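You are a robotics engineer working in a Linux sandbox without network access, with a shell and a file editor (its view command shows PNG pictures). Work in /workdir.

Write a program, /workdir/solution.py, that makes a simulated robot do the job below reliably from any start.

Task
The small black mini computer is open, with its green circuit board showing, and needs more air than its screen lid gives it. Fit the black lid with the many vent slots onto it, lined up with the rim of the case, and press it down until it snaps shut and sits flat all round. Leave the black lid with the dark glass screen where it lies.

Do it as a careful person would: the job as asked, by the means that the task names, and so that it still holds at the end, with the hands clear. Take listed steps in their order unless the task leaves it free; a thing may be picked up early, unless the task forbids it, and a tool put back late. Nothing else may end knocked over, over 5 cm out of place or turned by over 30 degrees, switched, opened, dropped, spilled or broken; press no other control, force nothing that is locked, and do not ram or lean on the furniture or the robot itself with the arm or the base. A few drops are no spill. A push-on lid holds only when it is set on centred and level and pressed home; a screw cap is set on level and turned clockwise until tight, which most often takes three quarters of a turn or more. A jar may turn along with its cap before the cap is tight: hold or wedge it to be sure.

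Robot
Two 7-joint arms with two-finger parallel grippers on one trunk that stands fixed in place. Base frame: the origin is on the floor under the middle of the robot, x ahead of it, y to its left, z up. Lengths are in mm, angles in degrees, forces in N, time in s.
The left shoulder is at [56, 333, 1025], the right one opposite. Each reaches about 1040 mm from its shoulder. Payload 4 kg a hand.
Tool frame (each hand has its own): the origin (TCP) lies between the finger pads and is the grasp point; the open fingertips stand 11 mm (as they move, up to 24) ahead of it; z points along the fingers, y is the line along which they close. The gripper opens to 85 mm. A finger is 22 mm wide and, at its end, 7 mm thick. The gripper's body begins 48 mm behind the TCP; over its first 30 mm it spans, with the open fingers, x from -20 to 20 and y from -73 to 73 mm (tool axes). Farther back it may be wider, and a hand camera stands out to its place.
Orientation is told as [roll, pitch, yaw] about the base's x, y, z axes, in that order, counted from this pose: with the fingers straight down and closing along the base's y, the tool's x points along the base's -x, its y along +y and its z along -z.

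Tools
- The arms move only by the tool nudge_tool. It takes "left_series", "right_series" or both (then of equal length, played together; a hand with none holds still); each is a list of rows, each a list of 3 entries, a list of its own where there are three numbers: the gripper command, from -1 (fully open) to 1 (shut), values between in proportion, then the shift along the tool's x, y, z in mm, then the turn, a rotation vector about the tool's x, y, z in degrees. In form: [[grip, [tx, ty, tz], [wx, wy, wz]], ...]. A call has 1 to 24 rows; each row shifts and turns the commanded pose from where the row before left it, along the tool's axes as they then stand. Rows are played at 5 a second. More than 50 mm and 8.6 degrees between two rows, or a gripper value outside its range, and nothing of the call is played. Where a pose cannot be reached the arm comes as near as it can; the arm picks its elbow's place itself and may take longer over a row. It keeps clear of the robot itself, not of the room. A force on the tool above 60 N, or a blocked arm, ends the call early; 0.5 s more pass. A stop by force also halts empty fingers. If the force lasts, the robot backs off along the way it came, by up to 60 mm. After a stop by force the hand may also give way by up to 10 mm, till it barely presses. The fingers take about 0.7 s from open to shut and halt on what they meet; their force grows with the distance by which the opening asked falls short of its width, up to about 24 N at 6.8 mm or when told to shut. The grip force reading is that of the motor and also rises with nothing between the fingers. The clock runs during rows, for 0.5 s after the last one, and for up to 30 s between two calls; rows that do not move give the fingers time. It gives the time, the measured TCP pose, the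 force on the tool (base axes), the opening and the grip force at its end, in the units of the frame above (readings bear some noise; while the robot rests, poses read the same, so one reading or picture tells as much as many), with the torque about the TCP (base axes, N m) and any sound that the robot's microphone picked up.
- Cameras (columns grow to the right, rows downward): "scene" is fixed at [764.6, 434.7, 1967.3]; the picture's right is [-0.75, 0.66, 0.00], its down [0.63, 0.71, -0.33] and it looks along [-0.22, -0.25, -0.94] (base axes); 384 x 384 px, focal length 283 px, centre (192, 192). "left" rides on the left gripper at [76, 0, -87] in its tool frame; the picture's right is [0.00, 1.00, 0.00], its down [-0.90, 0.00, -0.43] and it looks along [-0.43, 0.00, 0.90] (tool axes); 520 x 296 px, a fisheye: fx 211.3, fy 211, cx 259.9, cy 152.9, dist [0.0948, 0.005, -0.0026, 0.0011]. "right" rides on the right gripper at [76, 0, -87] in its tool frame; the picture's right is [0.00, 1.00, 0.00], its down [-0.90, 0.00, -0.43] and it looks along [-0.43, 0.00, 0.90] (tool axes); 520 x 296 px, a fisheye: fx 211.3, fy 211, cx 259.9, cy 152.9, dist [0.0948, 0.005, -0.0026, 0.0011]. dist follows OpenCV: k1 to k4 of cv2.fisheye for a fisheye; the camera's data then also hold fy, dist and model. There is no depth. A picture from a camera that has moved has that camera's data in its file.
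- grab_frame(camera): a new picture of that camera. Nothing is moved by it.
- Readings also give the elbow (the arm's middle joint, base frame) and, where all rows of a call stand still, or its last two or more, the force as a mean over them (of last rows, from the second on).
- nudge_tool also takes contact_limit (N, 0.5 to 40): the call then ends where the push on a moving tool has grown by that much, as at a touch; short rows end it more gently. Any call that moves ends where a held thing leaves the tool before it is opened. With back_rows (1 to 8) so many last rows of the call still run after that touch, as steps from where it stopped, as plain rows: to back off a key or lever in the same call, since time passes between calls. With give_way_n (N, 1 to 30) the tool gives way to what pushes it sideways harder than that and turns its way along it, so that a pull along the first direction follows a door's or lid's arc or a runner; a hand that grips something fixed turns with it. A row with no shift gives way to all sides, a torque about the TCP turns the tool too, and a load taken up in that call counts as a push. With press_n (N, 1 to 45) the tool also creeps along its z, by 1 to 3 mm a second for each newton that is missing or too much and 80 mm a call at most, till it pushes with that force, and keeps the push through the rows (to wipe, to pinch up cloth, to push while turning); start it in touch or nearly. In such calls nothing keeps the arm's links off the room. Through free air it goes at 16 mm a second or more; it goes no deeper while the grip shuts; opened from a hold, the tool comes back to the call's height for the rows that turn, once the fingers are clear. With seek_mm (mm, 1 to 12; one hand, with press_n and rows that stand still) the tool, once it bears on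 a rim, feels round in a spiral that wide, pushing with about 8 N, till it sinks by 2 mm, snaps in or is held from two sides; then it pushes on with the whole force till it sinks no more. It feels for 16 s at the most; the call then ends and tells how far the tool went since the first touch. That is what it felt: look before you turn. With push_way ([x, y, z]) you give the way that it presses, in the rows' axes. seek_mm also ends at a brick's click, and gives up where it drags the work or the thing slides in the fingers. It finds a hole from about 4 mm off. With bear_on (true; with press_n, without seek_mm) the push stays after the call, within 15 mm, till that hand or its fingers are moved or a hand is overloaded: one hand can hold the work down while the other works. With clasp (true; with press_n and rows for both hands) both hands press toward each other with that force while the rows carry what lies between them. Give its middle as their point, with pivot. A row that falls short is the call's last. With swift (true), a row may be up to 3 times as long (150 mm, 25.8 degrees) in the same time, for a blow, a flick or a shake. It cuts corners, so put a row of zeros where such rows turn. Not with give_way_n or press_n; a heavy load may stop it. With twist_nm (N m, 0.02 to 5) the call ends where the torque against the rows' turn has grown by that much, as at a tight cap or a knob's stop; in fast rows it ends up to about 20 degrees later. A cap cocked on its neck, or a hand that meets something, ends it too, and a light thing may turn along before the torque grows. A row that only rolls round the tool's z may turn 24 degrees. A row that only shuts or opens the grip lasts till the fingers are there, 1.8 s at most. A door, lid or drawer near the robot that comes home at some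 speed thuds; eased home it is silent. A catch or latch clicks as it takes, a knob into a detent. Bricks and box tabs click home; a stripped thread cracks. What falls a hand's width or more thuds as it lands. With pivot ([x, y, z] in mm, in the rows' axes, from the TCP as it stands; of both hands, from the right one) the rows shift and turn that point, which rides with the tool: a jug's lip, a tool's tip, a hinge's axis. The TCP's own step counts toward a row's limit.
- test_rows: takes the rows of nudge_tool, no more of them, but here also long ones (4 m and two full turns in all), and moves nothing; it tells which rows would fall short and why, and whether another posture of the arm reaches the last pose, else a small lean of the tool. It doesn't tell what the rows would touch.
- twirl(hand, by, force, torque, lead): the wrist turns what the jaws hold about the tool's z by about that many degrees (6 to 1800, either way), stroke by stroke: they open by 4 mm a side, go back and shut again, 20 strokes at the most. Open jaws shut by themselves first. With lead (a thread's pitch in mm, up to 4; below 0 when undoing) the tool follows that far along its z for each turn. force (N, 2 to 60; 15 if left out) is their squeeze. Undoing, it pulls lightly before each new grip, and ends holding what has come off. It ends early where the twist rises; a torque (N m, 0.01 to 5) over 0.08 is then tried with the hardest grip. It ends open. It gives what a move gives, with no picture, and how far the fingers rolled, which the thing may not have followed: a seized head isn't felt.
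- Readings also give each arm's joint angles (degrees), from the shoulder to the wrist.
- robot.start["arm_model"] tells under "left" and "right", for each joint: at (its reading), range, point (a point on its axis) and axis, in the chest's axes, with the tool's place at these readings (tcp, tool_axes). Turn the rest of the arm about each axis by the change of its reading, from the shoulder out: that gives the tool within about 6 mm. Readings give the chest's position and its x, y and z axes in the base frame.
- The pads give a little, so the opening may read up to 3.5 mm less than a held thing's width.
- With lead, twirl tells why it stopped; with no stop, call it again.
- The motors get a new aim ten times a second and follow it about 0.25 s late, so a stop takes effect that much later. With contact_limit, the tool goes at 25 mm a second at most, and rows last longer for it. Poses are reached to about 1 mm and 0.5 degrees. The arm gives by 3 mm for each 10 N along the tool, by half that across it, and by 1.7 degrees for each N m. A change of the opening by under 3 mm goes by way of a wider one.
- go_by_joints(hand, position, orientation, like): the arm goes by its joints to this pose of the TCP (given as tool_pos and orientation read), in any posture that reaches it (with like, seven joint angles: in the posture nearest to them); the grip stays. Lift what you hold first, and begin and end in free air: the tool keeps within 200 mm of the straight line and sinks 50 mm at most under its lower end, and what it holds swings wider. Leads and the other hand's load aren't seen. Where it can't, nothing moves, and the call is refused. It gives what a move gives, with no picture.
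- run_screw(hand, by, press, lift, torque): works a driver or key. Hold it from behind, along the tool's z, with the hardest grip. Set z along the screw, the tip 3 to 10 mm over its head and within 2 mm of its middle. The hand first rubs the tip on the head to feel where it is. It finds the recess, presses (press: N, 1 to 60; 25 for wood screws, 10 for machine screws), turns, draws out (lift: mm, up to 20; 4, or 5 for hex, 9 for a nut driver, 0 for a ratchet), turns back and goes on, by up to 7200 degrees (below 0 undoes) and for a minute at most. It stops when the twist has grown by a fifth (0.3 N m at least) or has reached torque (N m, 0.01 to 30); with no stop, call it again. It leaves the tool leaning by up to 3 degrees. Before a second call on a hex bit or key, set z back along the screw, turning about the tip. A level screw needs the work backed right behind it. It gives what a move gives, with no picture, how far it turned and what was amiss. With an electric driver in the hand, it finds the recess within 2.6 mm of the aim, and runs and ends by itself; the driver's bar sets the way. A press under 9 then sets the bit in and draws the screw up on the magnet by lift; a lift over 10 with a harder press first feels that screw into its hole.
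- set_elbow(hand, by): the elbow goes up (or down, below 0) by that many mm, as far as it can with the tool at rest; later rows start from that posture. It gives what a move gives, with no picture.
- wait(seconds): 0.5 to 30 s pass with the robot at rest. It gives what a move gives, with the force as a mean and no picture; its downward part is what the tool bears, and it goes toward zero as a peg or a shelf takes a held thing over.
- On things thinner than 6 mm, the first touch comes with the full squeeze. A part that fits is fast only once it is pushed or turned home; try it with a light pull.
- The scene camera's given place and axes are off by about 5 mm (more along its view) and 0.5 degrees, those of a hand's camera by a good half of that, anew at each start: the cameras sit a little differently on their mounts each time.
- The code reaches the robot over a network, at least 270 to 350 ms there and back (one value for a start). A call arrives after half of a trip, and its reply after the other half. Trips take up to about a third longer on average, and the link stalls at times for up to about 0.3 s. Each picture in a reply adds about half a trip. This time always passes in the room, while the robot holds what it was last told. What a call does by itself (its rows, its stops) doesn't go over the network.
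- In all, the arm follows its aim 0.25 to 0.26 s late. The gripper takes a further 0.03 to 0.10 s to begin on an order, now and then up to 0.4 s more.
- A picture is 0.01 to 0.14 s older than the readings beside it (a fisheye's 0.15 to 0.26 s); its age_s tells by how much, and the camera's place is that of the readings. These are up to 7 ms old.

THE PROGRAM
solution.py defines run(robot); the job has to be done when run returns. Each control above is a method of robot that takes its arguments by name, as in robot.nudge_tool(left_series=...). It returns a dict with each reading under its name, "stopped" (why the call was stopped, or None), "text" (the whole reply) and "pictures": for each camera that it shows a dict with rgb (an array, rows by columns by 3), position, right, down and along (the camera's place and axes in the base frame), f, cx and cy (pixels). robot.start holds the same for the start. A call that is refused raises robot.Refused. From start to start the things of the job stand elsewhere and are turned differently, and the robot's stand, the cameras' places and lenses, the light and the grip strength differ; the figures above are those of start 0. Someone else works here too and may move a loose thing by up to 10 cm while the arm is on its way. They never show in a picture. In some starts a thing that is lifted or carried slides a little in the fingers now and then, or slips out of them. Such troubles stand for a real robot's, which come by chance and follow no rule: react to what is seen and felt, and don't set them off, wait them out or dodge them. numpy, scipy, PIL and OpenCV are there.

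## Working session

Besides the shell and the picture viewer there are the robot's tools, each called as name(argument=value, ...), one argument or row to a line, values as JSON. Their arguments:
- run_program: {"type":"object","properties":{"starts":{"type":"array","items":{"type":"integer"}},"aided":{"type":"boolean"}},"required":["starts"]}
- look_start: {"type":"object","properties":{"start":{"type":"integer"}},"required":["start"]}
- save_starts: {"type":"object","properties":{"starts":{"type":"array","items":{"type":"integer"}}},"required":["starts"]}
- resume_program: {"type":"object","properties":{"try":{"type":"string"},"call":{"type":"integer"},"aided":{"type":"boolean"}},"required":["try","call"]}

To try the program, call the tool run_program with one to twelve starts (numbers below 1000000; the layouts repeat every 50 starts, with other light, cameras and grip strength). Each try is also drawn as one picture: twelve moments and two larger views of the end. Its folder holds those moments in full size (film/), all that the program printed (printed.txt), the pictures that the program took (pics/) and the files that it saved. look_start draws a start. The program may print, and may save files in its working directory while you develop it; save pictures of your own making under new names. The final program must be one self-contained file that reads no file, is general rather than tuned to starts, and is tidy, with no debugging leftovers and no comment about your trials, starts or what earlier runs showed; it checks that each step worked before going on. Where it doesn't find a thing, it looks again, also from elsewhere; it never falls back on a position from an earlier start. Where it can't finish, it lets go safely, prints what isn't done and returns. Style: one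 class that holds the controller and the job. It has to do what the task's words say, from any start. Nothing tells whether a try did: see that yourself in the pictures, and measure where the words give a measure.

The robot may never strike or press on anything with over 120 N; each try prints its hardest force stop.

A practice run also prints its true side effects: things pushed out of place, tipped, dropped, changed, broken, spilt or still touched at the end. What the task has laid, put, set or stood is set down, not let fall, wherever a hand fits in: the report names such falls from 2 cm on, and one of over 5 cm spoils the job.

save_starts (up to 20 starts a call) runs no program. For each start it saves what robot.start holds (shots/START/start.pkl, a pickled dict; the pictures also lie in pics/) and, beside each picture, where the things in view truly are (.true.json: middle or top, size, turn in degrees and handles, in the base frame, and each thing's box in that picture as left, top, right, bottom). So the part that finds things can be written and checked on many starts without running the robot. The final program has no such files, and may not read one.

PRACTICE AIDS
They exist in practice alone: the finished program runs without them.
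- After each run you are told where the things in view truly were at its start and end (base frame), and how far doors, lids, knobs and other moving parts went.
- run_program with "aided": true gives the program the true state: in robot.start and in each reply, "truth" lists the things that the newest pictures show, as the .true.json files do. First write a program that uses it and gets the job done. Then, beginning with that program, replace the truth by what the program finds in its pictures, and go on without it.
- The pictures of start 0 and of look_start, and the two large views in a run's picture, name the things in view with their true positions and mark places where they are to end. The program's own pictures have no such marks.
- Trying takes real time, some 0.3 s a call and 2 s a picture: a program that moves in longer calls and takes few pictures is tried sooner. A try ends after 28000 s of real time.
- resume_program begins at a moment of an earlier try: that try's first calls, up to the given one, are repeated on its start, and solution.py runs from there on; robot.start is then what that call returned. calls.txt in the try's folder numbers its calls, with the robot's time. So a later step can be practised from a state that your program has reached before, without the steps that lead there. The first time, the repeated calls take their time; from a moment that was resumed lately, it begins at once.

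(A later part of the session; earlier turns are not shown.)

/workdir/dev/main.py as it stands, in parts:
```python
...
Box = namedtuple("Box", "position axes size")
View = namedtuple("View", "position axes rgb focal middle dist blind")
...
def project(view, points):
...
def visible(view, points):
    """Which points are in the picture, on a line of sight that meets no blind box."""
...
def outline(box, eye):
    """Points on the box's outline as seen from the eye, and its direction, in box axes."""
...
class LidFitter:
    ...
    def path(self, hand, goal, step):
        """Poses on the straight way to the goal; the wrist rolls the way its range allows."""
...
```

```bash
cd /workdir && wc -l dev/main.py dev/debug.py && sed -n 1,380p dev/main.py
```

```text
  814 dev/main.py
   51 dev/debug.py
  865 total
"""Fit the vented lid onto the open mini computer and press it until it snaps shut.

Lengths are in mm, angles in degrees and forces in N; places are in the base frame.
"""
from collections import namedtuple

import cv2
import numpy as np
from scipy.ndimage import gaussian_filter1d, map_coordinates
from scipy.optimize import least_squares
from scipy.spatial.transform import Rotation

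HANDS = ("right", "left")
UP = np.array([0.0, 0.0, 1.0])
COUNTER = 900.0                        # height of the counter top
LID = np.array([61.2, 88.0, 5.2])      # width, length and height of the vented lid
CASE = np.array([61.6, 88.0, 25.4])    # the same of the computer's open case
SLOT_PITCH = 6.0                       # spacing of the vent slots across the lid
CATCH = 1.5                            # the lid rests this far over the rim until it snaps
CARRY = COUNTER + 34.0                 # height of the lid's underside on its way
WORK_TOP = COUNTER + 62.0              # highest TCP at which the tool has to stand upright
OPEN, ASTRIDE, HOOK, SHUT = 85.0, 74.0, 40.0, 0.0   # openings of the gripper

CELL = 2.0                             # side of a cell in the plan of the counter
PLAN = np.stack(np.meshgrid(np.arange(380, 1080, CELL), np.arange(-600, 700, CELL),
                            indexing="ij"), -1)

# How far a fit may shift and turn something along and about its own x, y and z.
FIXED = np.zeros(6)
LYING = np.array([10.0, 10.0, 0.0, 0.0, 0.0, 10.0])
PINCHED = np.array([5.0, 0.5, 1.0, 5.0, 0.3, 0.5])[[1, 0, 2, 3, 4, 5]]
LOOSE = np.array([10.0, 10.0, 2.0, 3.0, 3.0, 10.0])
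MOUNTED = np.array([2.0, 2.0, 2.0, 0.3, 0.3, 0.3])

Pose = namedtuple("Pose", "position axes")
Box = namedtuple("Box", "position axes size")
View = namedtuple("View", "position axes rgb focal middle dist blind")
Edges = namedtuple("Edges", "points pixels normals sought")


class Setback(Exception):
    """A step did not work, so the job has to be sized up anew."""


# ---------------------------------------------------------------- geometry

def turn(vector):
    return Rotation.from_rotvec(vector, degrees=True).as_matrix()


def turn_of(matrix):
    return Rotation.from_matrix(matrix).as_rotvec(degrees=True)


def wrap(angle, period=360.0):
    return (angle + period / 2) % period - period / 2


def bearing(vector):
    return np.degrees(np.arctan2(vector[1], vector[0]))


def heading(angle):
    return turn(angle * UP)[:, 0]


def apart(a, b):
    """Distance between places, seen from above."""
    return np.linalg.norm(a[..., :2] - b[..., :2], axis=-1)


def upright(angle):
    """Tool axes with the fingers straight down and the camera towards this bearing."""
    return turn(angle * UP) @ np.diag([1.0, -1.0, -1.0])


def lying(size, place, yaw, foot=COUNTER):
    return Box(np.array([place[0], place[1], foot + size[2] / 2]), turn(yaw * UP), size)


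def yaw_of(thing):
    return bearing(thing.axes[:, 0])


def tilt_of(thing):
    return np.degrees(np.arccos(min(abs(thing.axes[2, 2]), 1.0)))


def shifted(thing, offset):
    return thing._replace(position=thing.position + offset)


def nudged(thing, change):
    """The thing shifted and turned in its own axes."""
    return thing._replace(position=thing.position + thing.axes @ change[:3],
                          axes=thing.axes @ turn(change[3:]))


def grown(box, margin):
    return box._replace(size=box.size + 2 * margin)


def into_frame(frame, thing):
    return thing._replace(position=(thing.position - frame.position) @ frame.axes,
                          axes=frame.axes.T @ thing.axes)


def out_of_frame(frame, thing):
    return thing._replace(position=frame.position + frame.axes @ thing.position,
                          axes=frame.axes @ thing.axes)


def outside(box, places):
    """How far places lie outside the box's footprint (below 0: inside)."""
    beyond = np.abs((places - box.position[:2]) @ box.axes[:2, :2]) - box.size[:2] / 2
    return np.linalg.norm(np.maximum(beyond, 0), axis=-1) + np.minimum(beyond.max(-1), 0)


def tip_ahead(gap):
    """How far the fingertips stand ahead of the TCP: they swing on links as they shut."""
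    return np.sqrt(57.15 ** 2 - (gap / 2 - 4.9) ** 2) - 32.2 - 1.3 * max(0, 1 - gap / 60)


def gripper_boxes(tool, gap):
    """The palm, pads and links that stand in the view of a hand's camera."""
    tip = tip_ahead(gap)
    parts = [([0, 0, -90], [54, 156, 66])]
    for side in (-1, 1):
        parts.append(([0, side * (gap / 2 + 5), tip - 19], [28, 16, 44]))
        parts.append(([0, side * (gap / 2 + 14), tip - 57], [42, 38, 42]))
    return [out_of_frame(tool, Box(np.array(middle), np.eye(3), np.array(size)))
            for middle, size in parts]


# ---------------------------------------------------------------- pictures

def view_of(picture):
    """A picture with its camera, its colours scaled so that the counter is white."""
    rgb = np.asarray(picture["rgb"], np.float32)
    grey = rgb.mean(2)
    low, high = np.percentile(grey, [80, 95])
    white = np.maximum(rgb[(grey >= low) & (grey <= high)].mean(0), 1)
    axes = np.array([picture["right"], picture["down"], picture["along"]], float).T
    return View(np.array(picture["position"], float), turn(turn_of(axes)), rgb / white,
                np.array([picture["f"], picture.get("fy", picture["f"])]),
                np.array([picture["cx"], picture["cy"]]) - 0.5, picture.get("dist"), [])


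def project(view, points):
    local = (points - view.position) @ view.axes
    if view.dist is None:
        return view.middle + view.focal * local[..., :2] / local[..., 2:]
    radius = np.hypot(local[..., 0], local[..., 1]) + 1e-9
    angle = np.arctan2(radius, local[..., 2])
    bent = angle * np.polyval(np.r_[view.dist[::-1], 1.0], angle ** 2)
    return view.middle + view.focal * local[..., :2] * (bent / radius)[..., None]


def visible(view, points):
    """Which points are in the picture, on a line of sight that meets no blind box."""
    pixels = project(view, points)
    extent = np.array(view.rgb.shape[1::-1])
    seen = ((pixels > 3) & (pixels < extent - 4)).all(-1)
    if view.dist is not None:
        seen &= np.linalg.norm(pixels - view.middle, axis=-1) < 0.48 * extent[0]
    for box in view.blind:
        eye = (view.position - box.position) @ box.axes
        ray = (points - view.position) @ box.axes + 1e-9
        a, b = (-box.size / 2 - eye) / ray, (box.size / 2 - eye) / ray
        enters, leaves = np.minimum(a, b).max(-1), np.maximum(a, b).min(-1)
        seen &= (enters > leaves) | (leaves < 0)
    return seen


def ignoring(view, box):
    return view._replace(blind=view.blind + [box])


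def brightness(view, pixels):
    return map_coordinates(view.rgb.mean(2), [pixels[..., 1], pixels[..., 0]], order=1,
                           mode="nearest")


def plan_view(view, height):
    """The picture laid onto the plan at this height, evenly lit, and the cells it covers."""
    points = np.dstack([PLAN, np.full(PLAN.shape[:2], height)])
    pixels = project(view, points).astype(np.float32)
    seen = visible(view, points)
    rgb = cv2.remap(view.rgb, pixels[..., 0], pixels[..., 1], cv2.INTER_LINEAR) * seen[..., None]
    light = cv2.morphologyEx(cv2.blur(rgb.mean(2), (5, 5)), cv2.MORPH_CLOSE, np.ones((71, 71)))
    return rgb / np.clip(cv2.blur(light, (21, 21)), 0.7, 1.05)[..., None], seen


def bare_cells(view):
    """The cells of the plan in which the view shows nothing but the counter."""
    rgb = cv2.blur(plan_view(view, COUNTER)[0], (3, 3))
    grey = rgb.mean(2)
    taken = (grey < 0.68) | (np.ptp(rgb, axis=2) > 0.11 * grey)
    return cv2.morphologyEx(taken.astype(np.uint8), cv2.MORPH_OPEN, np.ones((3, 3))) == 0


def face(view, box):
    """The brightness over the middle of the box's top, with a value for each mm."""
    across, along = np.meshgrid(np.arange(-24.0, 24.0), np.arange(-32.0, 32.0))
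    local = np.dstack([across, along, np.full(across.shape, box.size[2] / 2)])
    return brightness(view, project(view, box.position + local @ box.axes.T))


def slot_share(view, box):
    """How much of the pattern on the box's top repeats as the vent slots do."""
    top = face(view, box)
    top = top - gaussian_filter1d(top, SLOT_PITCH / 2, axis=1)
    wave = np.exp(2j * np.pi * np.arange(top.shape[1]) / SLOT_PITCH)
    return 2 * np.mean(np.abs((top * wave).mean(1)) ** 2) / (top.var() + 1e-4)


def roughness(view, box):
    """Contrast on the box's top: tells slots from glass where they are too fine to count."""
    top = face(view, box)
    return (top - cv2.GaussianBlur(top, (0, 0), 6))[4:-4, 4:-4].std() / (top.mean() + 0.01)


def candidates(view, size):
    """Dark oblongs that may be the case (green inside) or the vented lid, the best first."""
    rgb, seen = plan_view(view, COUNTER + 0.6 * size[2])
    red, green, blue = np.moveaxis(rgb, 2, 0)
    board = np.clip((green - red - 0.04) / 0.06, 0, 1) * (green > blue - 0.02)
    board = cv2.GaussianBlur(board, (0, 0), 20 / CELL)
    dark = np.clip((0.7 - rgb.mean(2)) / 0.25, 0, 1) * seen
    dark = (cv2.morphologyEx(dark, cv2.MORPH_CLOSE, np.ones((9, 9))) - 0.5) * seen

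    patch = PLAN[:69, :69] - PLAN[34, 34]
    yaws = np.arange(0, 180, 5)
    matches = []
    for yaw in yaws:
        beyond = outside(lying(size, (0, 0), yaw), patch)
        inside, ring = beyond < 0, (beyond > 1) & (beyond < 9)
        matches.append(cv2.filter2D(dark, -1, inside / inside.sum() - ring / ring.sum()))
    score, best = np.max(matches, 0), np.argmax(matches, 0)
    score += 3 * np.minimum(board, 0.25) - 0.7 if size is CASE else -2 * board

    found = []
    while score.max() > 0.4 and len(found) < 3:
        cell = np.unravel_index(np.argmax(score), score.shape)
        box = lying(size, PLAN[cell], yaws[best[cell]])
        found.append((score[cell] + 3 * min(roughness(view, box), 0.12), box))
        score[apart(PLAN, PLAN[cell]) < 55] = 0
    return [box for _, box in sorted(found, key=lambda entry: -entry[0])]


def outline(box, eye):
    """Points on the box's outline as seen from the eye, and its direction, in box axes."""
    half = box.size / 2
    eye = (eye - box.position) @ box.axes
    points, directions = [], []
    for k in np.flatnonzero(half > 4):
        i, j = (k + 1) % 3, (k + 2) % 3
        rounding = 0.5 if k == 2 else 0.0
        for a, b in ((-1, -1), (-1, 1), (1, -1), (1, 1)):
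            if (a * eye[i] > half[i]) != (b * eye[j] > half[j]):
                line = np.zeros((int(half[k]) - 3, 3))
                line[:, i], line[:, j] = a * (half[i] - rounding), b * (half[j] - rounding)
                line[:, k] = np.linspace(4 - half[k], half[k] - 4, len(line))
                points.extend(line)
                directions.extend([np.eye(3)[k]] * len(line))
    return np.array(points), np.array(directions)


def find_edges(view, box, reach):
    """Steps from dark to bright within so many pixels of the box's outline."""
    local, directions = outline(box, view.position)
    points = box.position + local @ box.axes.T
    seen = visible(view, points)
    pixels = project(view, points)
    along = project(view, points + directions @ box.axes.T) - pixels
    along /= np.linalg.norm(along, axis=1, keepdims=True) + 1e-9
    normals = along[:, ::-1] * [1, -1]
    normals *= np.sign(((pixels - project(view, box.position)) * normals).sum(1))[:, None]

    blur = max(0.8, reach / 8)
    steps = np.arange(-reach - 3 * blur, reach + 3 * blur, 0.1)
    across = pixels[:, None] + steps[None, :, None] * normals[:, None]
    profile = np.mean([brightness(view, across + k * along[:, None]) for k in (-1, 0, 1)], 0)
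    # The logarithm favours the black wall over its shadow; linear light places it truly.
    profile = np.log(profile + 0.15) / 2 if reach > 3 else profile ** 2
    slope = gaussian_filter1d(profile, 10 * blur, axis=1, order=1) * 25 * np.hypot(blur, 1)
    peak = np.argmax(slope * (np.abs(steps) <= reach) * (1 - 0.3 * (steps / reach) ** 2), axis=1)
    good = seen & (slope[np.arange(len(peak)), peak] > 0.1) & (np.abs(steps[peak]) < reach - 0.2)
    pixels = pixels + steps[peak, None] * normals
    return Edges(local[good], pixels[good], normals[good], seen.sum())


def fit_box(views, guess, freedom, mount_freedom=FIXED):
    """Fit a dark box's outline to the views of one camera, and that camera's mount with it.

    Gives the box, the change of the mount and the share of the outline that was found.
    """
    scale = np.r_[freedom, mount_freedom, 0.5]
    free = np.flatnonzero(scale)

    def unpack(values):
        change = np.zeros(len(scale))
        change[free] = values * scale[free]
        return nudged(guess, change[:6]), change[6:12], change[12]

    def errors(values, found):
        box, mount, bloom = unpack(values)
        return np.concatenate([
            ((edges.pixels - project(nudged(view, mount), box.position + edges.points @ box.axes.T))
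             * edges.normals).sum(1) - bloom for view, edges in zip(views, found)])

    values = np.zeros(len(free))
    for reach in (12, 7, 4, 2):
        box, mount, _ = unpack(values)
        found = [find_edges(nudged(view, mount), box, reach) for view in views]
        values = least_squares(lambda v: np.r_[errors(v, found), v], values, loss="cauchy",
                               f_scale=reach / 4, max_nfev=20).x
    sought = max(sum(edges.sought for edges in found), 35)
    return *unpack(values)[:2], np.sum(np.abs(errors(values, found)) < 1.0) / sought


def recognise(view, guess):
    """The part at or around the guessed place on the counter, or None."""
    def confirmed(start):
        box, _, share = fit_box([view], start, LYING)
        if share > 0.7 and (box.size is CASE or slot_share(view, box) > 0.13):
            return box

    return confirmed(guess) or next(filter(None, map(confirmed, candidates(view, guess.size))), None)


# ---------------------------------------------------------------- the job

class LidFitter:
    """Drives the two arms and does the job."""

    def __init__(self, robot):
        self.robot = robot
        self.readings = robot.start
        self.aim = {hand: self.tool(hand) for hand in HANDS}    # commanded tool poses
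        self.opening = dict.fromkeys(HANDS, OPEN)
        self.camera = {}          # pose of each hand's camera in its tool frame
        self.calibrated = set()
        self.shoulder = {}
        for hand in HANDS:
            view = into_frame(self.tool(hand), view_of(robot.start["pictures"][hand]))
            self.camera[hand] = Pose(view.position, view.axes)
            model = robot.start["arm_model"][hand]
            joints = np.array(model["point"])
            self.shoulder[hand] = robot.start["chest position"] + np.r_[joints[0, :2], joints[1, 2]]
        self.arm_length = np.linalg.norm(np.diff(joints[1::2], axis=0), axis=1).sum() - 5
        self.hand_length = np.linalg.norm(model["tcp"] - joints[5])
        rise = WORK_TOP + self.hand_length - self.shoulder[hand][2]
        self.upright_reach = np.sqrt(self.arm_length ** 2 - rise ** 2)
        self.lid = self.case = None    # as last measured
        self.held = None               # the lid in the frame of the tool that holds it
        self.bare = None               # cells of the plan that hold nothing but the two parts
        self.snapped = False

    # ---- readings and moves

    def tool(self, hand):
        angles = Rotation.from_euler("xyz", self.readings[f"{hand}_orientation"], degrees=True)
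        return Pose(np.array(self.readings[f"{hand}_tool_pos"], float),
                    angles.as_matrix() @ upright(180))

    def gap(self, hand):
        return self.readings[f"{hand}_finger_gap"]

    def outward(self, hand, place):
        return bearing(place[:2] - self.shoulder[hand][:2])

    def nearest_hand(self, box):
        return min(HANDS, key=lambda hand: apart(box.position, self.shoulder[hand]))

    def reaches(self, hand, places, margin=0.0):
        """Whether the hand can work at these places with its tool upright."""
        return apart(places, self.shoulder[hand]) <= self.upright_reach - margin

    def lengthwise(self, hand, box):
```

```bash
cd /workdir && sed -n 380,900p dev/main.py; cat dev/debug.py; cat dev/pr.sh; ls runs
```

```text
    def lengthwise(self, hand, box):
        """The bearing along the box that keeps the wrist in the middle of its range."""
        outward = self.outward(hand, box.position)
        return outward + wrap(yaw_of(box) + 90 - outward, 180)

    def leaning(self, hand, point, offset, angle, towards, spare=0.0):
        """The pose that brings a point of the tool to a point of the room, or None.

        The fingers slant towards the given bearing no more than the arm's length asks.
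        """
        for lean in range(46):
            axes = turn(lean * np.cross(heading(towards), UP)) @ upright(angle)
            position = point - axes @ offset
            wrist = position - self.hand_length * axes[:, 2]
            if np.linalg.norm(wrist - self.shoulder[hand]) <= self.arm_length - spare:
                return Pose(position, axes)
        return None

    def play(self, hand, poses, **options):
        """Send the tool through the poses; gives why it stopped early, or None."""
        grip = 1 - 2 * self.opening[hand] / OPEN
        for first in range(0, len(poses), 24):
            chain = [self.aim[hand]] + poses[first:first + 24]
            steps = [into_frame(a, b) for a, b in zip(chain, chain[1:])]
            rows = [[grip, step.position.tolist(), turn_of(step.axes).tolist()] for step in steps]
            self.readings = self.robot.nudge_tool(**{f"{hand}_series": rows}, **options)
            self.snapped |= "snap" in str(self.readings.get("heard"))
            stopped = self.readings["stopped"]
            if "out of reach" in self.readings["text"]:
                stopped = stopped or "the arm fell short"
            if stopped and "row's line" in stopped:
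                way = chain[-1].position - chain[0].position
                gone = (self.tool(hand).position - chain[0].position) @ way / (way @ way + 1e-9)
                self.aim[hand] = shifted(chain[0], gone * way)
            elif stopped:
                self.aim[hand] = self.tool(hand)
            else:
                self.aim[hand] = chain[-1]
            if self.held and self.gap(hand) < LID[0] - 4:
                self.held = self.lid = None
                raise Setback("the lid slipped out of the fingers")
            if stopped:
                return stopped
        return None

    def path(self, hand, goal, step):
        """Poses on the straight way to the goal; the wrist rolls the way its range allows."""
        start = self.aim[hand]
        outward = [self.outward(hand, pose.position) for pose in (start, goal)]
        roll = [wrap(yaw_of(pose) - out) for pose, out in zip((start, goal), outward)]
        spin = outward[1] + roll[1] - outward[0] - roll[0]
        rest = turn_of(goal.axes @ (start.axes @ turn(-spin * UP)).T)
        way = goal.position - start.position
        count = int(max(np.linalg.norm(way) / step, (abs(spin) + np.linalg.norm(rest)) / 8)) + 1
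        return [Pose(start.position + t * way, turn(t * rest) @ start.axes @ turn(-t * spin * UP))
                for t in np.arange(1, count + 1) / count]

    def glide(self, hand, goal, step=35.0):
        """Move through free air and come to rest."""
        stopped = self.play(hand, self.path(hand, goal, step) + [goal])
        if stopped:
            raise Setback(f"the {hand} hand did not get through: {stopped}")

    def feel(self, hand, goal, step=1.0, force=4.0):
        """Move slowly until something pushes back; tells whether something did."""
        return self.play(hand, self.path(hand, goal, step), contact_limit=force) is not None

    def rise(self, hand, height):
        """Go straight up until the fingertips are at least this high."""
        climb = height + tip_ahead(self.gap(hand)) - self.aim[hand].position[2]
        if climb > 0:
            self.play(hand, self.path(hand, shifted(self.aim[hand], climb * UP), 6.0))

    def set_opening(self, hand, opening):
        self.opening[hand] = opening
        self.play(hand, [self.aim[hand]] * 2)

    def park(self, hand):
        """Bring the hand back beside the trunk, with the elbow straight up."""
        shoulder = self.shoulder[hand]
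        home = Pose(np.array([shoulder[0] + 290, 1.3 * shoulder[1], COUNTER + 200]), upright(0))
        if np.linalg.norm(self.aim[hand].position - home.position) < 1:
            return
        if self.aim[hand].position[2] < COUNTER + 170:
            self.play(hand, self.path(hand, home, 40.0))
        self.readings = self.robot.go_by_joints(hand=hand, position=home.position.tolist(),
                                                orientation=[0, 0, 180],
                                                like=[-19, 0, 0, 95, 0, 85, 0])
        self.aim[hand] = self.tool(hand) if self.readings["stopped"] else home

    # ---- looking

    def picture(self, hand):
        view = view_of(self.robot.grab_frame(camera=hand)["pictures"][hand])
        camera = out_of_frame(self.tool(hand), self.camera[hand])
        return view._replace(position=camera.position, axes=camera.axes,
                             blind=gripper_boxes(self.tool(hand), self.gap(hand)))

    def look(self, hand, box, distance, angle):
        """A picture from this far over the box, with the camera towards this bearing."""
        self.park(HANDS[1 - HANDS.index(hand)])
        top = box.position + UP * box.size[2] / 2
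        pose = self.leaning(hand, top, np.array([0.25 * distance, 0, distance]), angle,
                            self.outward(hand, top), spare=8)
        if pose is None:
            raise Setback("the place to be looked at is too far away")
        self.opening[hand] = OPEN
        self.glide(hand, pose)
        return self.picture(hand)

    def inspect(self, hand, guess):
        """Measure a part on the counter from close by; gives None if it is not around there.

        A hand's first measurement also finds how its camera sits, from views all round.
        """
        outward = self.outward(hand, guess.position)
        for _ in range(3):
            views = [self.look(hand, guess, 120, outward)]
            guess = recognise(views[0], guess)
            if guess is None:
                return None
            fresh = hand not in self.calibrated
            angle = self.lengthwise(hand, guess)
            side = np.copysign(90, angle - outward)
            for roll in (outward - side, outward + side, angle) if fresh else (angle,):
                views.append(self.look(hand, guess, 55, roll))
            box, mount, _ = fit_box(views, guess, LYING, MOUNTED if fresh else FIXED)
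            checks = [fit_box([nudged(view, mount)], box, LYING) for view in views]
            if all(share > 0.6 and apart(own.position, box.position) < 2 for own, _, share in checks):
                self.camera[hand] = nudged(self.camera[hand], mount)
                self.calibrated.add(hand)
                return box
        return None

    def search(self, size, guesses):
        """Inspect the likely places of a part, then look over the counter with the hands."""
        sweep = [lying(size, (x, y), 0) for y in (-250, -50, 200, 400) for x in (620, 770)]
        for guess in guesses + sweep:
            hand = self.nearest_hand(guess)
            if self.reaches(hand, guess.position, margin=-270):
                box = self.inspect(hand, guess)
                if box:
                    return box
        raise Setback(f"the {'open computer' if size is CASE else 'vented lid'} was not found")

    def survey(self):
        """Find the lid, the case and the bare counter; measure what is new or has moved."""
        for hand in HANDS:
            self.park(hand)
        scene = view_of(self.robot.grab_frame(camera="scene")["pictures"]["scene"])
        offsets = []

        def locate(size, known):
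            guesses = candidates(scene, size)
            if not (known and any(apart(g.position, known.position) < 25 for g in guesses)):
                known = self.search(size, guesses)
            offsets.extend(known.position - g.position for g in guesses
                           if apart(g.position, known.position) < 25)
            return known

        self.case = locate(CASE, self.case)
        self.lid = locate(LID, self.lid)
        self.bare = bare_cells(shifted(scene, np.mean(offsets or [np.zeros(3)], axis=0)))
        self.bare |= (outside(self.case, PLAN) < 12) | (outside(self.lid, PLAN) < 8)

    def remeasure(self, hand, box):
        """Measure a part just before it is touched; a part that has moved ends the step."""
        found = self.inspect(hand, box)
        if box.size is CASE:
            self.case = found
        else:
            self.lid = found
        if found is None or apart(found.position, box.position) > 10:
            raise Setback("a part is not where it was expected")
        return found

    def see_held(self, hand):
        """Measure how the lid sits in the fingers; gives the view with the lid blanked out."""
        view, tool = self.picture(hand), self.tool(hand)
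        lid, _, share = fit_box([ignoring(view, grown(self.case, 1))],
                                out_of_frame(tool, self.held), PINCHED)
        if share > 0.6:
            self.held = into_frame(tool, lid)
        return ignoring(view, grown(out_of_frame(tool, self.held), 1.5))

    def see_stack(self, hand):
        """Measure the lid on the case from both ends; tells whether it is lined up and level."""
        outward, angle = self.outward(hand, self.case.position), self.lengthwise(hand, self.case)
        views = [self.look(hand, self.lid, 50, roll)
                 for roll in (angle - np.copysign(90, angle - outward), angle)]
        lid, _, lid_share = fit_box([ignoring(v, self.case) for v in views], self.lid, LOOSE)
        case, _, share = fit_box([ignoring(v, grown(lid, 1)) for v in views], self.case, LYING)
        if min(lid_share, share) < 0.6:
            raise Setback("the lid is not seen to lie on the case")
        self.lid, self.case = lid, case
        return (apart(lid.position, case.position) < 2.5 and tilt_of(lid) < 3
                and abs(wrap(yaw_of(lid) - yaw_of(case), 180)) < 1.5)

    # ---- planning

    def clearance(self, *boxes):
        """For each cell, how far it is from the boxes, other things and the counter's edge."""
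        room = cv2.distanceTransform(self.bare.astype(np.uint8), cv2.DIST_L2, 5) * CELL
        return np.min([room] + [np.maximum(outside(box, PLAN), 0) for box in boxes], axis=0)

    @staticmethod
    def crowding(room, places, wanted):
        """By how much the room at each place falls short of what is wanted."""
        cells = np.moveaxis((places[..., :2] - PLAN[0, 0]) / CELL, -1, 0)
        return np.maximum(wanted - map_coordinates(room, cells, order=1), 0)

    def free_spot(self, hands, near):
        """A bare place for the lid that all these hands reach, or None."""
        room = self.clearance(self.case)
        for hand in hands:
            room[~self.reaches(hand, PLAN, margin=8)] = 0
        merit = np.minimum(room, 80) - 0.03 * apart(PLAN, near)
        cell = np.unravel_index(np.argmax(merit), merit.shape)
        return PLAN[cell] if room[cell] >= 58 else None

    def plan_pull(self, hand, box, other):
        """The hook pose behind a side of the part and the pull that brings it within reach."""
        room = self.clearance(other)
        depth = min(box.size[2] - 1.3, 8.0)
        footprint = PLAN[outside(box, PLAN) < 0][::5]
        plans = []
        for quarter in range(4):
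            side = yaw_of(box) + 90 * quarter
            edge = box.position + heading(side) * box.size[quarter % 2] / 2 + UP * box.size[2] / 2
            corner = edge + heading(side) * (5 + 0.6 * depth) - depth * UP
            hook = self.leaning(hand, corner, np.array([-11, 0, tip_ahead(HOOK)]), side, side,
                                spare=12)
            if hook is None:
                continue
            fingers = np.array([corner + a * heading(side) + b * heading(side + 90)
                                for a in (0, 22) for b in (-30, 0, 30)])
            for slant in range(-20, 21, 5):
                pulls = -np.arange(0.0, 260.0, 4.0)[:, None] * heading(side + slant)
                enough = np.flatnonzero(self.reaches(hand, box.position + pulls, margin=5))
                if len(enough):
                    pulls = pulls[:enough[0] + 1]
                    cost = (np.linalg.norm(pulls[-1]) + 0.3 * abs(slant)
                            + 8 * self.crowding(room, fingers, 10).max()
                            + 15 * self.crowding(room, footprint + pulls[:, None, :2], 10).max())
                    plans.append((cost, hook, pulls[-1], depth))
        if not plans:
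            raise Setback("a part lies beyond the reach of the arms")
        return min(plans, key=lambda plan: plan[0])[1:]

    # ---- handling

    def pull_nearer(self, hand, box, other):
        """Hook two fingertips behind a part that is too far away and slide it closer."""
        box = self.remeasure(hand, box)
        hook, pull, depth = self.plan_pull(hand, box, other)
        away = heading(yaw_of(hook))
        slack = 5 + depth * (0.6 - np.tan(np.radians(tilt_of(hook))))
        self.opening[hand] = HOOK
        self.glide(hand, shifted(hook, (depth + 12) * UP), step=15)
        if self.feel(hand, hook, step=1.5):
            if self.aim[hand].position[2] > hook.position[2] + 1.5:
                raise Setback("the fingers met something on their way behind a part")
            hook = shifted(self.aim[hand], 0.7 * UP)
        blocked = self.feel(hand, shifted(hook, pull - slack * away), step=4, force=10)
        self.glide(hand, shifted(self.aim[hand], 4 * away + UP))
        self.rise(hand, COUNTER + box.size[2] + 15)
        if blocked:
            raise Setback("a part did not slide freely")
        self.remeasure(hand, shifted(box, pull))

    def take_lid(self, hand):
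        """Pinch the lid across its width, with the fingertips just over its lower edge."""
        lid = self.lid
        grasp = Pose(lid.position + UP * (tip_ahead(LID[0]) + 0.9 - LID[2] / 2),
                     upright(self.lengthwise(hand, lid)))
        self.opening[hand] = ASTRIDE
        self.glide(hand, shifted(grasp, 9 * UP), step=15)
        if self.feel(hand, grasp):
            raise Setback("the fingers met something on their way round the lid")
        self.set_opening(hand, LID[0] - 12)
        if abs(self.gap(hand) - LID[0]) > 2.5:
            self.lid = None
            raise Setback("the fingers did not get hold of the lid")
        self.held = Box(np.array([0, 0, into_frame(self.tool(hand), lid).position[2]]),
                        upright(90), LID)
        self.see_held(hand)
        self.rise(hand, CARRY)

    def holding_at(self, hand, lid):
        """The tool pose that brings the held lid to this place, either end first."""
        axes = turn((self.lengthwise(hand, lid) - 90) * UP) @ self.held.axes.T
        return Pose(lid.position - axes @ self.held.position, axes)

    def carry(self, hand, place, yaw):
        """Bring the lid over a place, low and as far as may be over bare counter."""
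        goal = self.holding_at(hand, lying(LID, place, yaw, CARRY))
        start = self.aim[hand]
        vias = PLAN[::10, ::10][self.reaches(hand, PLAN[::10, ::10], margin=5)]
        room, cost = self.clearance(self.case), 0
        for end in (start.position[:2], goal.position[:2]):
            leg = np.linspace(vias, np.broadcast_to(end, vias.shape), 30)
            cost += apart(vias, end) * (1 + self.crowding(room, leg, 60).mean(0) / 10)
        via = vias[np.argmin(cost)]
        legs = apart(via, start.position), apart(via, goal.position)
        if sum(legs) > apart(start.position, goal.position) + 5 and min(legs) > 30:
            direct = self.path(hand, goal, 5.0)
            midway = direct[int(len(direct) * legs[0] / sum(legs))]
            self.glide(hand, midway._replace(position=np.r_[via, goal.position[2]]), step=20)
        self.glide(hand, goal, step=20)

    def set_lid(self, hand, lid):
        """Lower the held lid to this place until it bears, and let go of it."""
        goal = self.holding_at(hand, lid)
        self.glide(hand, shifted(goal, 6 * UP), step=8)
        bears = self.feel(hand, shifted(goal, -5 * UP), step=0.5)
        if not bears or self.aim[hand].position[2] > goal.position[2] + 3:
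            raise Setback("the lid did not come to rest at the height expected")
        self.let_go(hand)

    def let_go(self, hand):
        self.lid, self.held = out_of_frame(self.tool(hand), self.held), None
        self.set_opening(hand, ASTRIDE)
        self.rise(hand, self.lid.position[2] + 12)

    def lay_aside(self, hand, spot):
        """Set the held lid down on a bare place of the counter."""
        yaw = yaw_of(self.aim[hand]) + 90
        self.carry(hand, spot, yaw)
        self.see_held(hand)
        self.set_lid(hand, lying(LID, spot, yaw))
        self.lid = lying(LID, spot, yaw)

    def seat_lid(self, hand):
        """Line the held lid up over the case and set it onto the catch."""
        for _ in range(4):
            self.carry(hand, self.case.position, yaw_of(self.case))
            case = recognise(self.see_held(hand), self.case)
            if case is None:
                break
            still = apart(case.position, self.case.position) < 3
            self.case = case
            if still:
                self.snapped = False
                return self.set_lid(hand, lying(LID, case.position, yaw_of(case),
                                                COUNTER + CASE[2] + CATCH))
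            if not self.reaches(hand, case.position):
                break
        raise Setback("the computer is not where it was")

    def press_at(self, hand, along, forces):
        """Press the lid with shut fingertips until it has snapped; gives its top's height."""
        point = self.case.position + along * self.case.axes[:, 1]
        point[2] = COUNTER + CASE[2] + LID[2]
        touch = self.leaning(hand, point, tip_ahead(SHUT) * UP, self.lengthwise(hand, self.case),
                             self.outward(hand, point), spare=2)
        self.glide(hand, shifted(touch, 7 * UP), step=15)
        if not self.feel(hand, shifted(touch, -3 * UP)):
            raise Setback("the fingertips did not find the lid")
        for force in forces:
            before = self.aim[hand]
            self.play(hand, [before] * 8, press_n=force)
            height = self.tool(hand).position[2] - touch.position[2] + point[2]
            if self.snapped:
                break
        self.glide(hand, shifted(self.aim[hand], (6 + 0.45 * force) * UP), step=4)
        self.aim[hand] = self.tool(hand)
        return height

    def press_lid(self, hand):
        """Snap the lid shut in its middle and check that it sits flat and lined up."""
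        self.set_opening(hand, SHUT)
        height = self.press_at(hand, 0, (22, 32, 42))
        sunk = height < COUNTER + CASE[2] + LID[2] + CATCH
        return self.see_stack(hand) and sunk and self.snapped

    def fit_lid(self, hand):
        """With both parts within this hand's reach, put the lid on; tells whether it is shut."""
        self.remeasure(hand, self.case)
        self.remeasure(hand, self.lid)
        for _ in range(3):
            self.take_lid(hand)
            self.seat_lid(hand)
            if self.see_stack(hand) and self.press_lid(hand):
                return True
        return False

    # ---- the whole job

    def advance(self):
        """Do the next step that the state of things calls for; tells whether the job is done."""
        self.survey()
        for hand in HANDS:
            if self.reaches(hand, self.lid.position) and self.reaches(hand, self.case.position):
                return self.fit_lid(hand)
        picker, fitter = self.nearest_hand(self.lid), self.nearest_hand(self.case)
        spot = self.free_spot(HANDS, (self.lid.position + self.case.position) / 2)
        if spot is None:
            fitter = picker
        if not self.reaches(picker, self.lid.position):
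            self.pull_nearer(picker, self.lid, self.case)
        elif not self.reaches(fitter, self.case.position):
            self.pull_nearer(fitter, self.case, self.lid)
        else:
            self.remeasure(picker, self.lid)
            self.take_lid(picker)
            self.lay_aside(picker, spot)
        return False

    def back_off(self):
        """After a setback: set down the lid if it is still held, and get clear of the parts."""
        hand = min(HANDS, key=lambda hand: self.aim[hand].position[2])
        if self.held:
            self.rise(hand, CARRY)
            spot = self.free_spot([hand], self.aim[hand].position)
            self.lay_aside(hand, spot)
        self.rise(hand, CARRY + 10)

    def run(self):
        done = False
        for _ in range(12):
            try:
                done = self.advance()
            except (Setback, self.robot.Refused) as setback:
                print(f"Setback: {setback}")
                self.back_off()
            if done:
                break
        for hand in HANDS:
            self.park(hand)
        print("The vented lid is snapped shut on the computer." if done else
              "Not done: the vented lid is not snapped shut on the computer.")


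def run(robot):
    LidFitter(robot).run()


# ======== development logging ========
import pickle, time
np.set_printoptions(precision=1, suppress=True, linewidth=200)
def _b(b):
    if b is None: return 'None'
    return f"{'C' if b.size[2] > 20 else 'L'}{b.position} yaw {yaw_of(b):.1f} tilt {tilt_of(b):.1f}"
class _Spy:
    def __init__(s, r): s.r = r; s.start = r.start; s.Refused = r.Refused; s.n = 0; s.truth = {}
    def __getattr__(s, name):
        def call(**k):
            L = getattr(s.r, name)(**k); s.n += 1
            if name == 'grab_frame':
                t = {x['name']: x for x in L.get('truth', [])}
                print(f"  #{s.n} pic {k['camera']}", *[f"TRUE {n[0]} {t[n]['centre']} {t[n]['yaw']} t{t[n]['tilt']} {t[n]['foot_top_z']}" for n in ('black mini computer', 'vented lid') if n in t])
            elif name != 'test_rows':
                h = k.get('hand') or ('left' if 'left_series' in k else 'right')
                o = {a: b for a, b in k.items() if a in ('contact_limit', 'press_n')}
                extra = {a: b for a, b in L.items() if a == 'heard' or 'out of reach' in a}
                print(f"  #{s.n} {L['clock']} {name[:5]} {h[0]} {o or ''} {L[h+'_tool_pos']} {L[h+'_orientation']} F{L[h+'_wrist_force']} gap {L[h+'_finger_gap']} q{[round(x) for x in L[h+'_joint angles']]} {(L['stopped'] or '')[:100]} {extra or ''}")
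            return L
        return call
_fit = fit_box; _log = []
def fit_box(views, guess, freedom, mount_freedom=FIXED):
    r = _fit(views, guess, freedom, mount_freedom)
    print(f"     fit{len(_log)} x{len(views)} {_b(r[0])} share {r[2]:.2f}", f"mount {np.round(r[1], 2).tolist()}" if mount_freedom.any() else '', f"slots {slot_share(views[0], r[0]):.2f}" if guess.size[2] < 20 else '')
    _log.append(([tuple(v._replace(rgb=_key(v.rgb), blind=[tuple(b) for b in v.blind])) for v in views], tuple(guess), freedom, mount_freedom, tuple(r[0]), r[2]))
    return r
_imgs = []
def _key(rgb):
    for i, x in enumerate(_imgs):
        if x is rgb: return i
    _imgs.append(rgb); return len(_imgs) - 1
def _trace(name):
    f = getattr(LidFitter, name)
    def g(self, *a, **k):
        print(name.upper(), *[_b(x) if isinstance(x, Box) else x for x in a if not isinstance(x, list)])
        r = f(self, *a, **k)
        if name == 'see_held': print('     held', np.round(self.held.position, 2).tolist(), turn_of(upright(90).T @ self.held.axes))
        elif r is not None: print('    ', name, '->', _b(r) if isinstance(r, Box) else r)
        return r
    setattr(LidFitter, name, g)
for _n in 'survey inspect pull_nearer take_lid carry set_lid seat_lid press_at press_lid see_stack see_held back_off lay_aside untangle sweep_off'.split():
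    if hasattr(LidFitter, _n): _trace(_n)
def run(robot):
    t0 = time.process_time()
    try: LidFitter(_Spy(robot)).run()
    finally:
        pickle.dump((_log, [x.astype(np.float16) for x in _imgs]), open('fits.pkl', 'wb'))
        print('cpu', round(time.process_time() - t0, 1)); print(' ' * 2500)
sed -E "s/\.0\b//g; s/'//g; s/, /,/g; s/ +/ /g; s/stopped in row ([0-9]+) \(\w+ hand\): the force on the tool changed.*(\{.*)?/TOUCH\1/; s/contact_limit: /cl/; s/nudge //" $1/printed.txt | cut -c1-200
003_start19
004_start19
005_start6
006_start6
007_start1
```

```bash
cd /workdir && bash dev/pr.sh runs/007_start1 | grep -n "SEAT_LID" ; bash dev/pr.sh runs/007_start1 | awk '/SEAT_LID/{f=1} f{print; n++} n>40{exit}'; ls runs/007_start1/pics | head -60 | tr '\n' ' '
```

```text
178:SEAT_LID left
SEAT_LID left
CARRY left [741.9 367.6 912.7] 29.50635329301
 #93 206.5 l [659.7,298.9,952.1] [0.3,0,110.3] F[-0.6,0.2,-0.1] gap 61.1 q[7,44,10,58,-7,79,71] 
 #94 208.7 l [741.7,365.6,950.8] [-0.1,-0.2,119.6] F[-0.8,0.1,0.3] gap 61.1 q[-1,62,11,22,-10,97,66] 
SEE_HELD left
 #95 pic left TRUE b [742,367,913] -151 t0 [900,925] TRUE v [741,367,935] 29 t1 [932,938]
 fit50 x1 L[740.8 366.7 934.4] yaw -150.5 tilt 0.4 share 1.00 slots 0.62
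 held [-1.34,0.28,16.41] [ 0.4 0.3 -0.1]
 fit51 x1 C[742.3 366.4 912.7] yaw 29.8 tilt 0 share 1.00 
SET_LID left L[742.3 366.4 929.5] yaw 29.8 tilt 0
 #96 210.5 l [742.1,364.6,950] [0.4,-0.3,119.5] F[-0.2,-0.8,-0.3] gap 61.1 q[-1,63,11,20,-10,98,66] 
 #97 214.7 l {cl4} [742.7,364,945.9] [0.4,-0.4,119.6] F[-0.4,-0.2,0.4] gap 61.1 q[-1,63,11,20,-10,98,65] TOUCH17
 #98 216.2 l [743.2,363.1,945.5] [0.4,-0.3,119.6] F[0.7,-0.2,-0.5] gap 74 q[-1,63,11,20,-10,98,65] 
 #99 217.4 l [743.9,364.6,955.9] [0.4,-0.3,119.6] F[0.6,-0.2,-0.8] gap 74 q[-2,64,11,16,-10,101,65] 
SEE_STACK left
 #100 220.8 l [729.9,358.1,982.4] [0.4,1,-150.6] F[-0.1,-0.8,0.9] gap 85.1 q[2,57,20,27,-16,96,-22] 
 #101 pic left TRUE b [742,366,913] -150 t0 [900,925] TRUE v [742,366,929] 29 t0 [927,932]
 #102 224.7 l [734.7,374.6,981.1] [-1,0.3,119.4] F[0.5,0.3,0] gap 85.1 q[-2,59,7,22,-6,98,66] 
 #103 pic left TRUE b [742,366,913] -150 t0 [900,925] TRUE v [742,366,929] 29 t0 [927,932]
 fit52 x2 L[741.8 365.3 929. ] yaw -150.6 tilt 0.8 share 1.00 slots 0.48
 fit53 x2 C[748.1 365.3 912.7] yaw 29.2 tilt 0 share 0.33 
Setback: the lid is not seen to lie on the case
BACK_OFF
SURVEY
 #104 228.6 l [351.3,429.1,1099.9] [0.1,0,179.8] F[-0.4,0.2,-0.5] gap 85.1 q[2,-1,20,98,0,83,19] 
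 #105 230 go_by l [350.3,428.7,1099.7] [0.1,-0.1,179.9] F[-0.9,0.2,-0.3] gap 85.1 q[2,-1,20,98,0,84,19] 
 #106 pic scene TRUE b [742,366,913] -150 t0 [900,925] TRUE v [742,366,929] 29 t0 [927,932]
INSPECT right C[ 620. -250. 912.7] yaw 0 tilt 0
 #107 234.7 r [590.1,-255.2,1047.9] [-0.2,0.2,-171.8] F[0.4,-0.5,-1.1] gap 85.2 q[11,32,7,63,-4,85,3] 
 #108 pic right TRUE b [742,366,913] -150 t0 [900,925] TRUE v [742,366,929] 29 t0 [927,932]
 fit54 x1 C[ 616.3 -257.7 912.7] yaw -5.7 tilt 0 share 0.16 
INSPECT right C[ 770. -250. 912.7] yaw 0 tilt 0
 #109 237.9 r [728.5,-255.6,1043.4] [-0.1,6,-173.6] F[0.3,0.5,-0.3] gap 85.2 q[8,52,7,24,-6,97,2] 
 #110 pic right TRUE b [742,366,913] -150 t0 [900,925]
 fit55 x1 C[ 768.2 -243.8 912.7] yaw -12.5 tilt 0 share 0.19 
INSPECT right C[620. -50. 912.7] yaw 0 tilt 0
 #111 241.5 r [592.2,-63.3,1046.6] [0.1,0.1,-153.5] F[0.3,1.1,0.5] gap 85.2 q[28,42,3,45,-2,93,1] 
 #112 pic right TRUE b [742,366,913] -150 t0 [900,925]
 fit56 x1 C[620.4 -49.6 912.7] yaw -1.9 tilt 0 share 0.10 
INSPECT right C[770. -50. 912.7] yaw 0 tilt 0
 #113 244.8 r [718.8,-68.6,1038.6] [-0.3,12.2,-158.6] F[0,-0.5,0.2] gap 85.2 q[22,53,4,26,-4,89,1] 
000_left.json 000_left.png 000_right.json 000_right.png 000_scene.json 000_scene.png 005_scene.json 005_scene.png 007_left.json 007_left.png 010_left.json 010_left.png 013_left.json 013_left.png 015_left.json 015_left.png 018_left.json 018_left.png 020_left.json 020_left.png 024_left.json 024_left.png 026_left.json 026_left.png 032_right.json 032_right.png 034_right.json 034_right.png 037_right.json 037_right.png 039_right.json 039_right.png 042_right.json 042_right.png 044_right.json 044_right.png 053_right.json 053_right.png 056_right.json 056_right.png 059_scene.json 059_scene.png 061_left.json 061_left.png 064_left.json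 064_left.png 073_left.json 073_left.png 076_left.json 076_left.png 079_scene.json 079_scene.png 081_right.json 081_right.png 084_right.json 084_right.png 088_right.json 088_right.png 092_right.json 092_right.png 
```

```bash
cd /workdir && cat > dev/showfit.py <<'EOF'
"""python3 dev/showfit.py rundir fitno [out] : draws the fit's outline on its views"""
import sys, pickle, numpy as np, cv2
sys.path.insert(0,'/workdir/dev')
from main import *
def load(run):
    log, imgs = pickle.load(open(run+'/fits.pkl','rb'))
    out=[]
    for views, guess, fr, mf, res, share in log:
        vs=[]
        for v in views:
            v=View(*v); vs.append(v._replace(rgb=imgs[v.rgb].astype(np.float32), blind=[Box(*b) for b in v.blind]))
        out.append((vs, Box(*guess), fr, mf, Box(*res), share))
    return out
def draw(view, boxes, scale=3, edges=None):
    im=np.clip(view.rgb*220,0,255).astype(np.uint8)
    im=cv2.resize(im,None,fx=scale,fy=scale,interpolation=cv2.INTER_CUBIC)
    cols=[(255,0,0),(0,200,0),(0,80,255),(255,200,0)]
    for b,c in zip(boxes,cols):
        loc,_=outline(b,view.position); pts=b.position+loc@b.axes.T
        px=project(view,pts)[visible(view,pts)]
        for p in px: cv2.circle(im,tuple(np.round((p+0.5)*scale-0.5).astype(int).tolist()),1,c,-1)
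    if edges is not None:
        for p in edges: cv2.circle(im,tuple(np.round((p+0.5)*scale-0.5).astype(int).tolist()),1,(255,0,255),-1)
    return im
if __name__=='__main__':
    L=load(sys.argv[1]); ims=[]
    for n in sys.argv[2].split(','):
        vs,g,fr,mf,r,s=L[int(n)]
        ims+= [draw(v,[r,g],2) for v in vs]
    w=max(i.shape[1] for i in ims)
    ims=[np.pad(i,((0,0),(0,w-i.shape[1]),(0,0))) for i in ims]
    cv2.imwrite(sys.argv[3] if len(sys.argv)>3 else '/tmp/f.png', np.vstack(ims)[...,::-1])
EOF
python3 dev/showfit.py runs/007_start1 53
```

```text
(no output)
```

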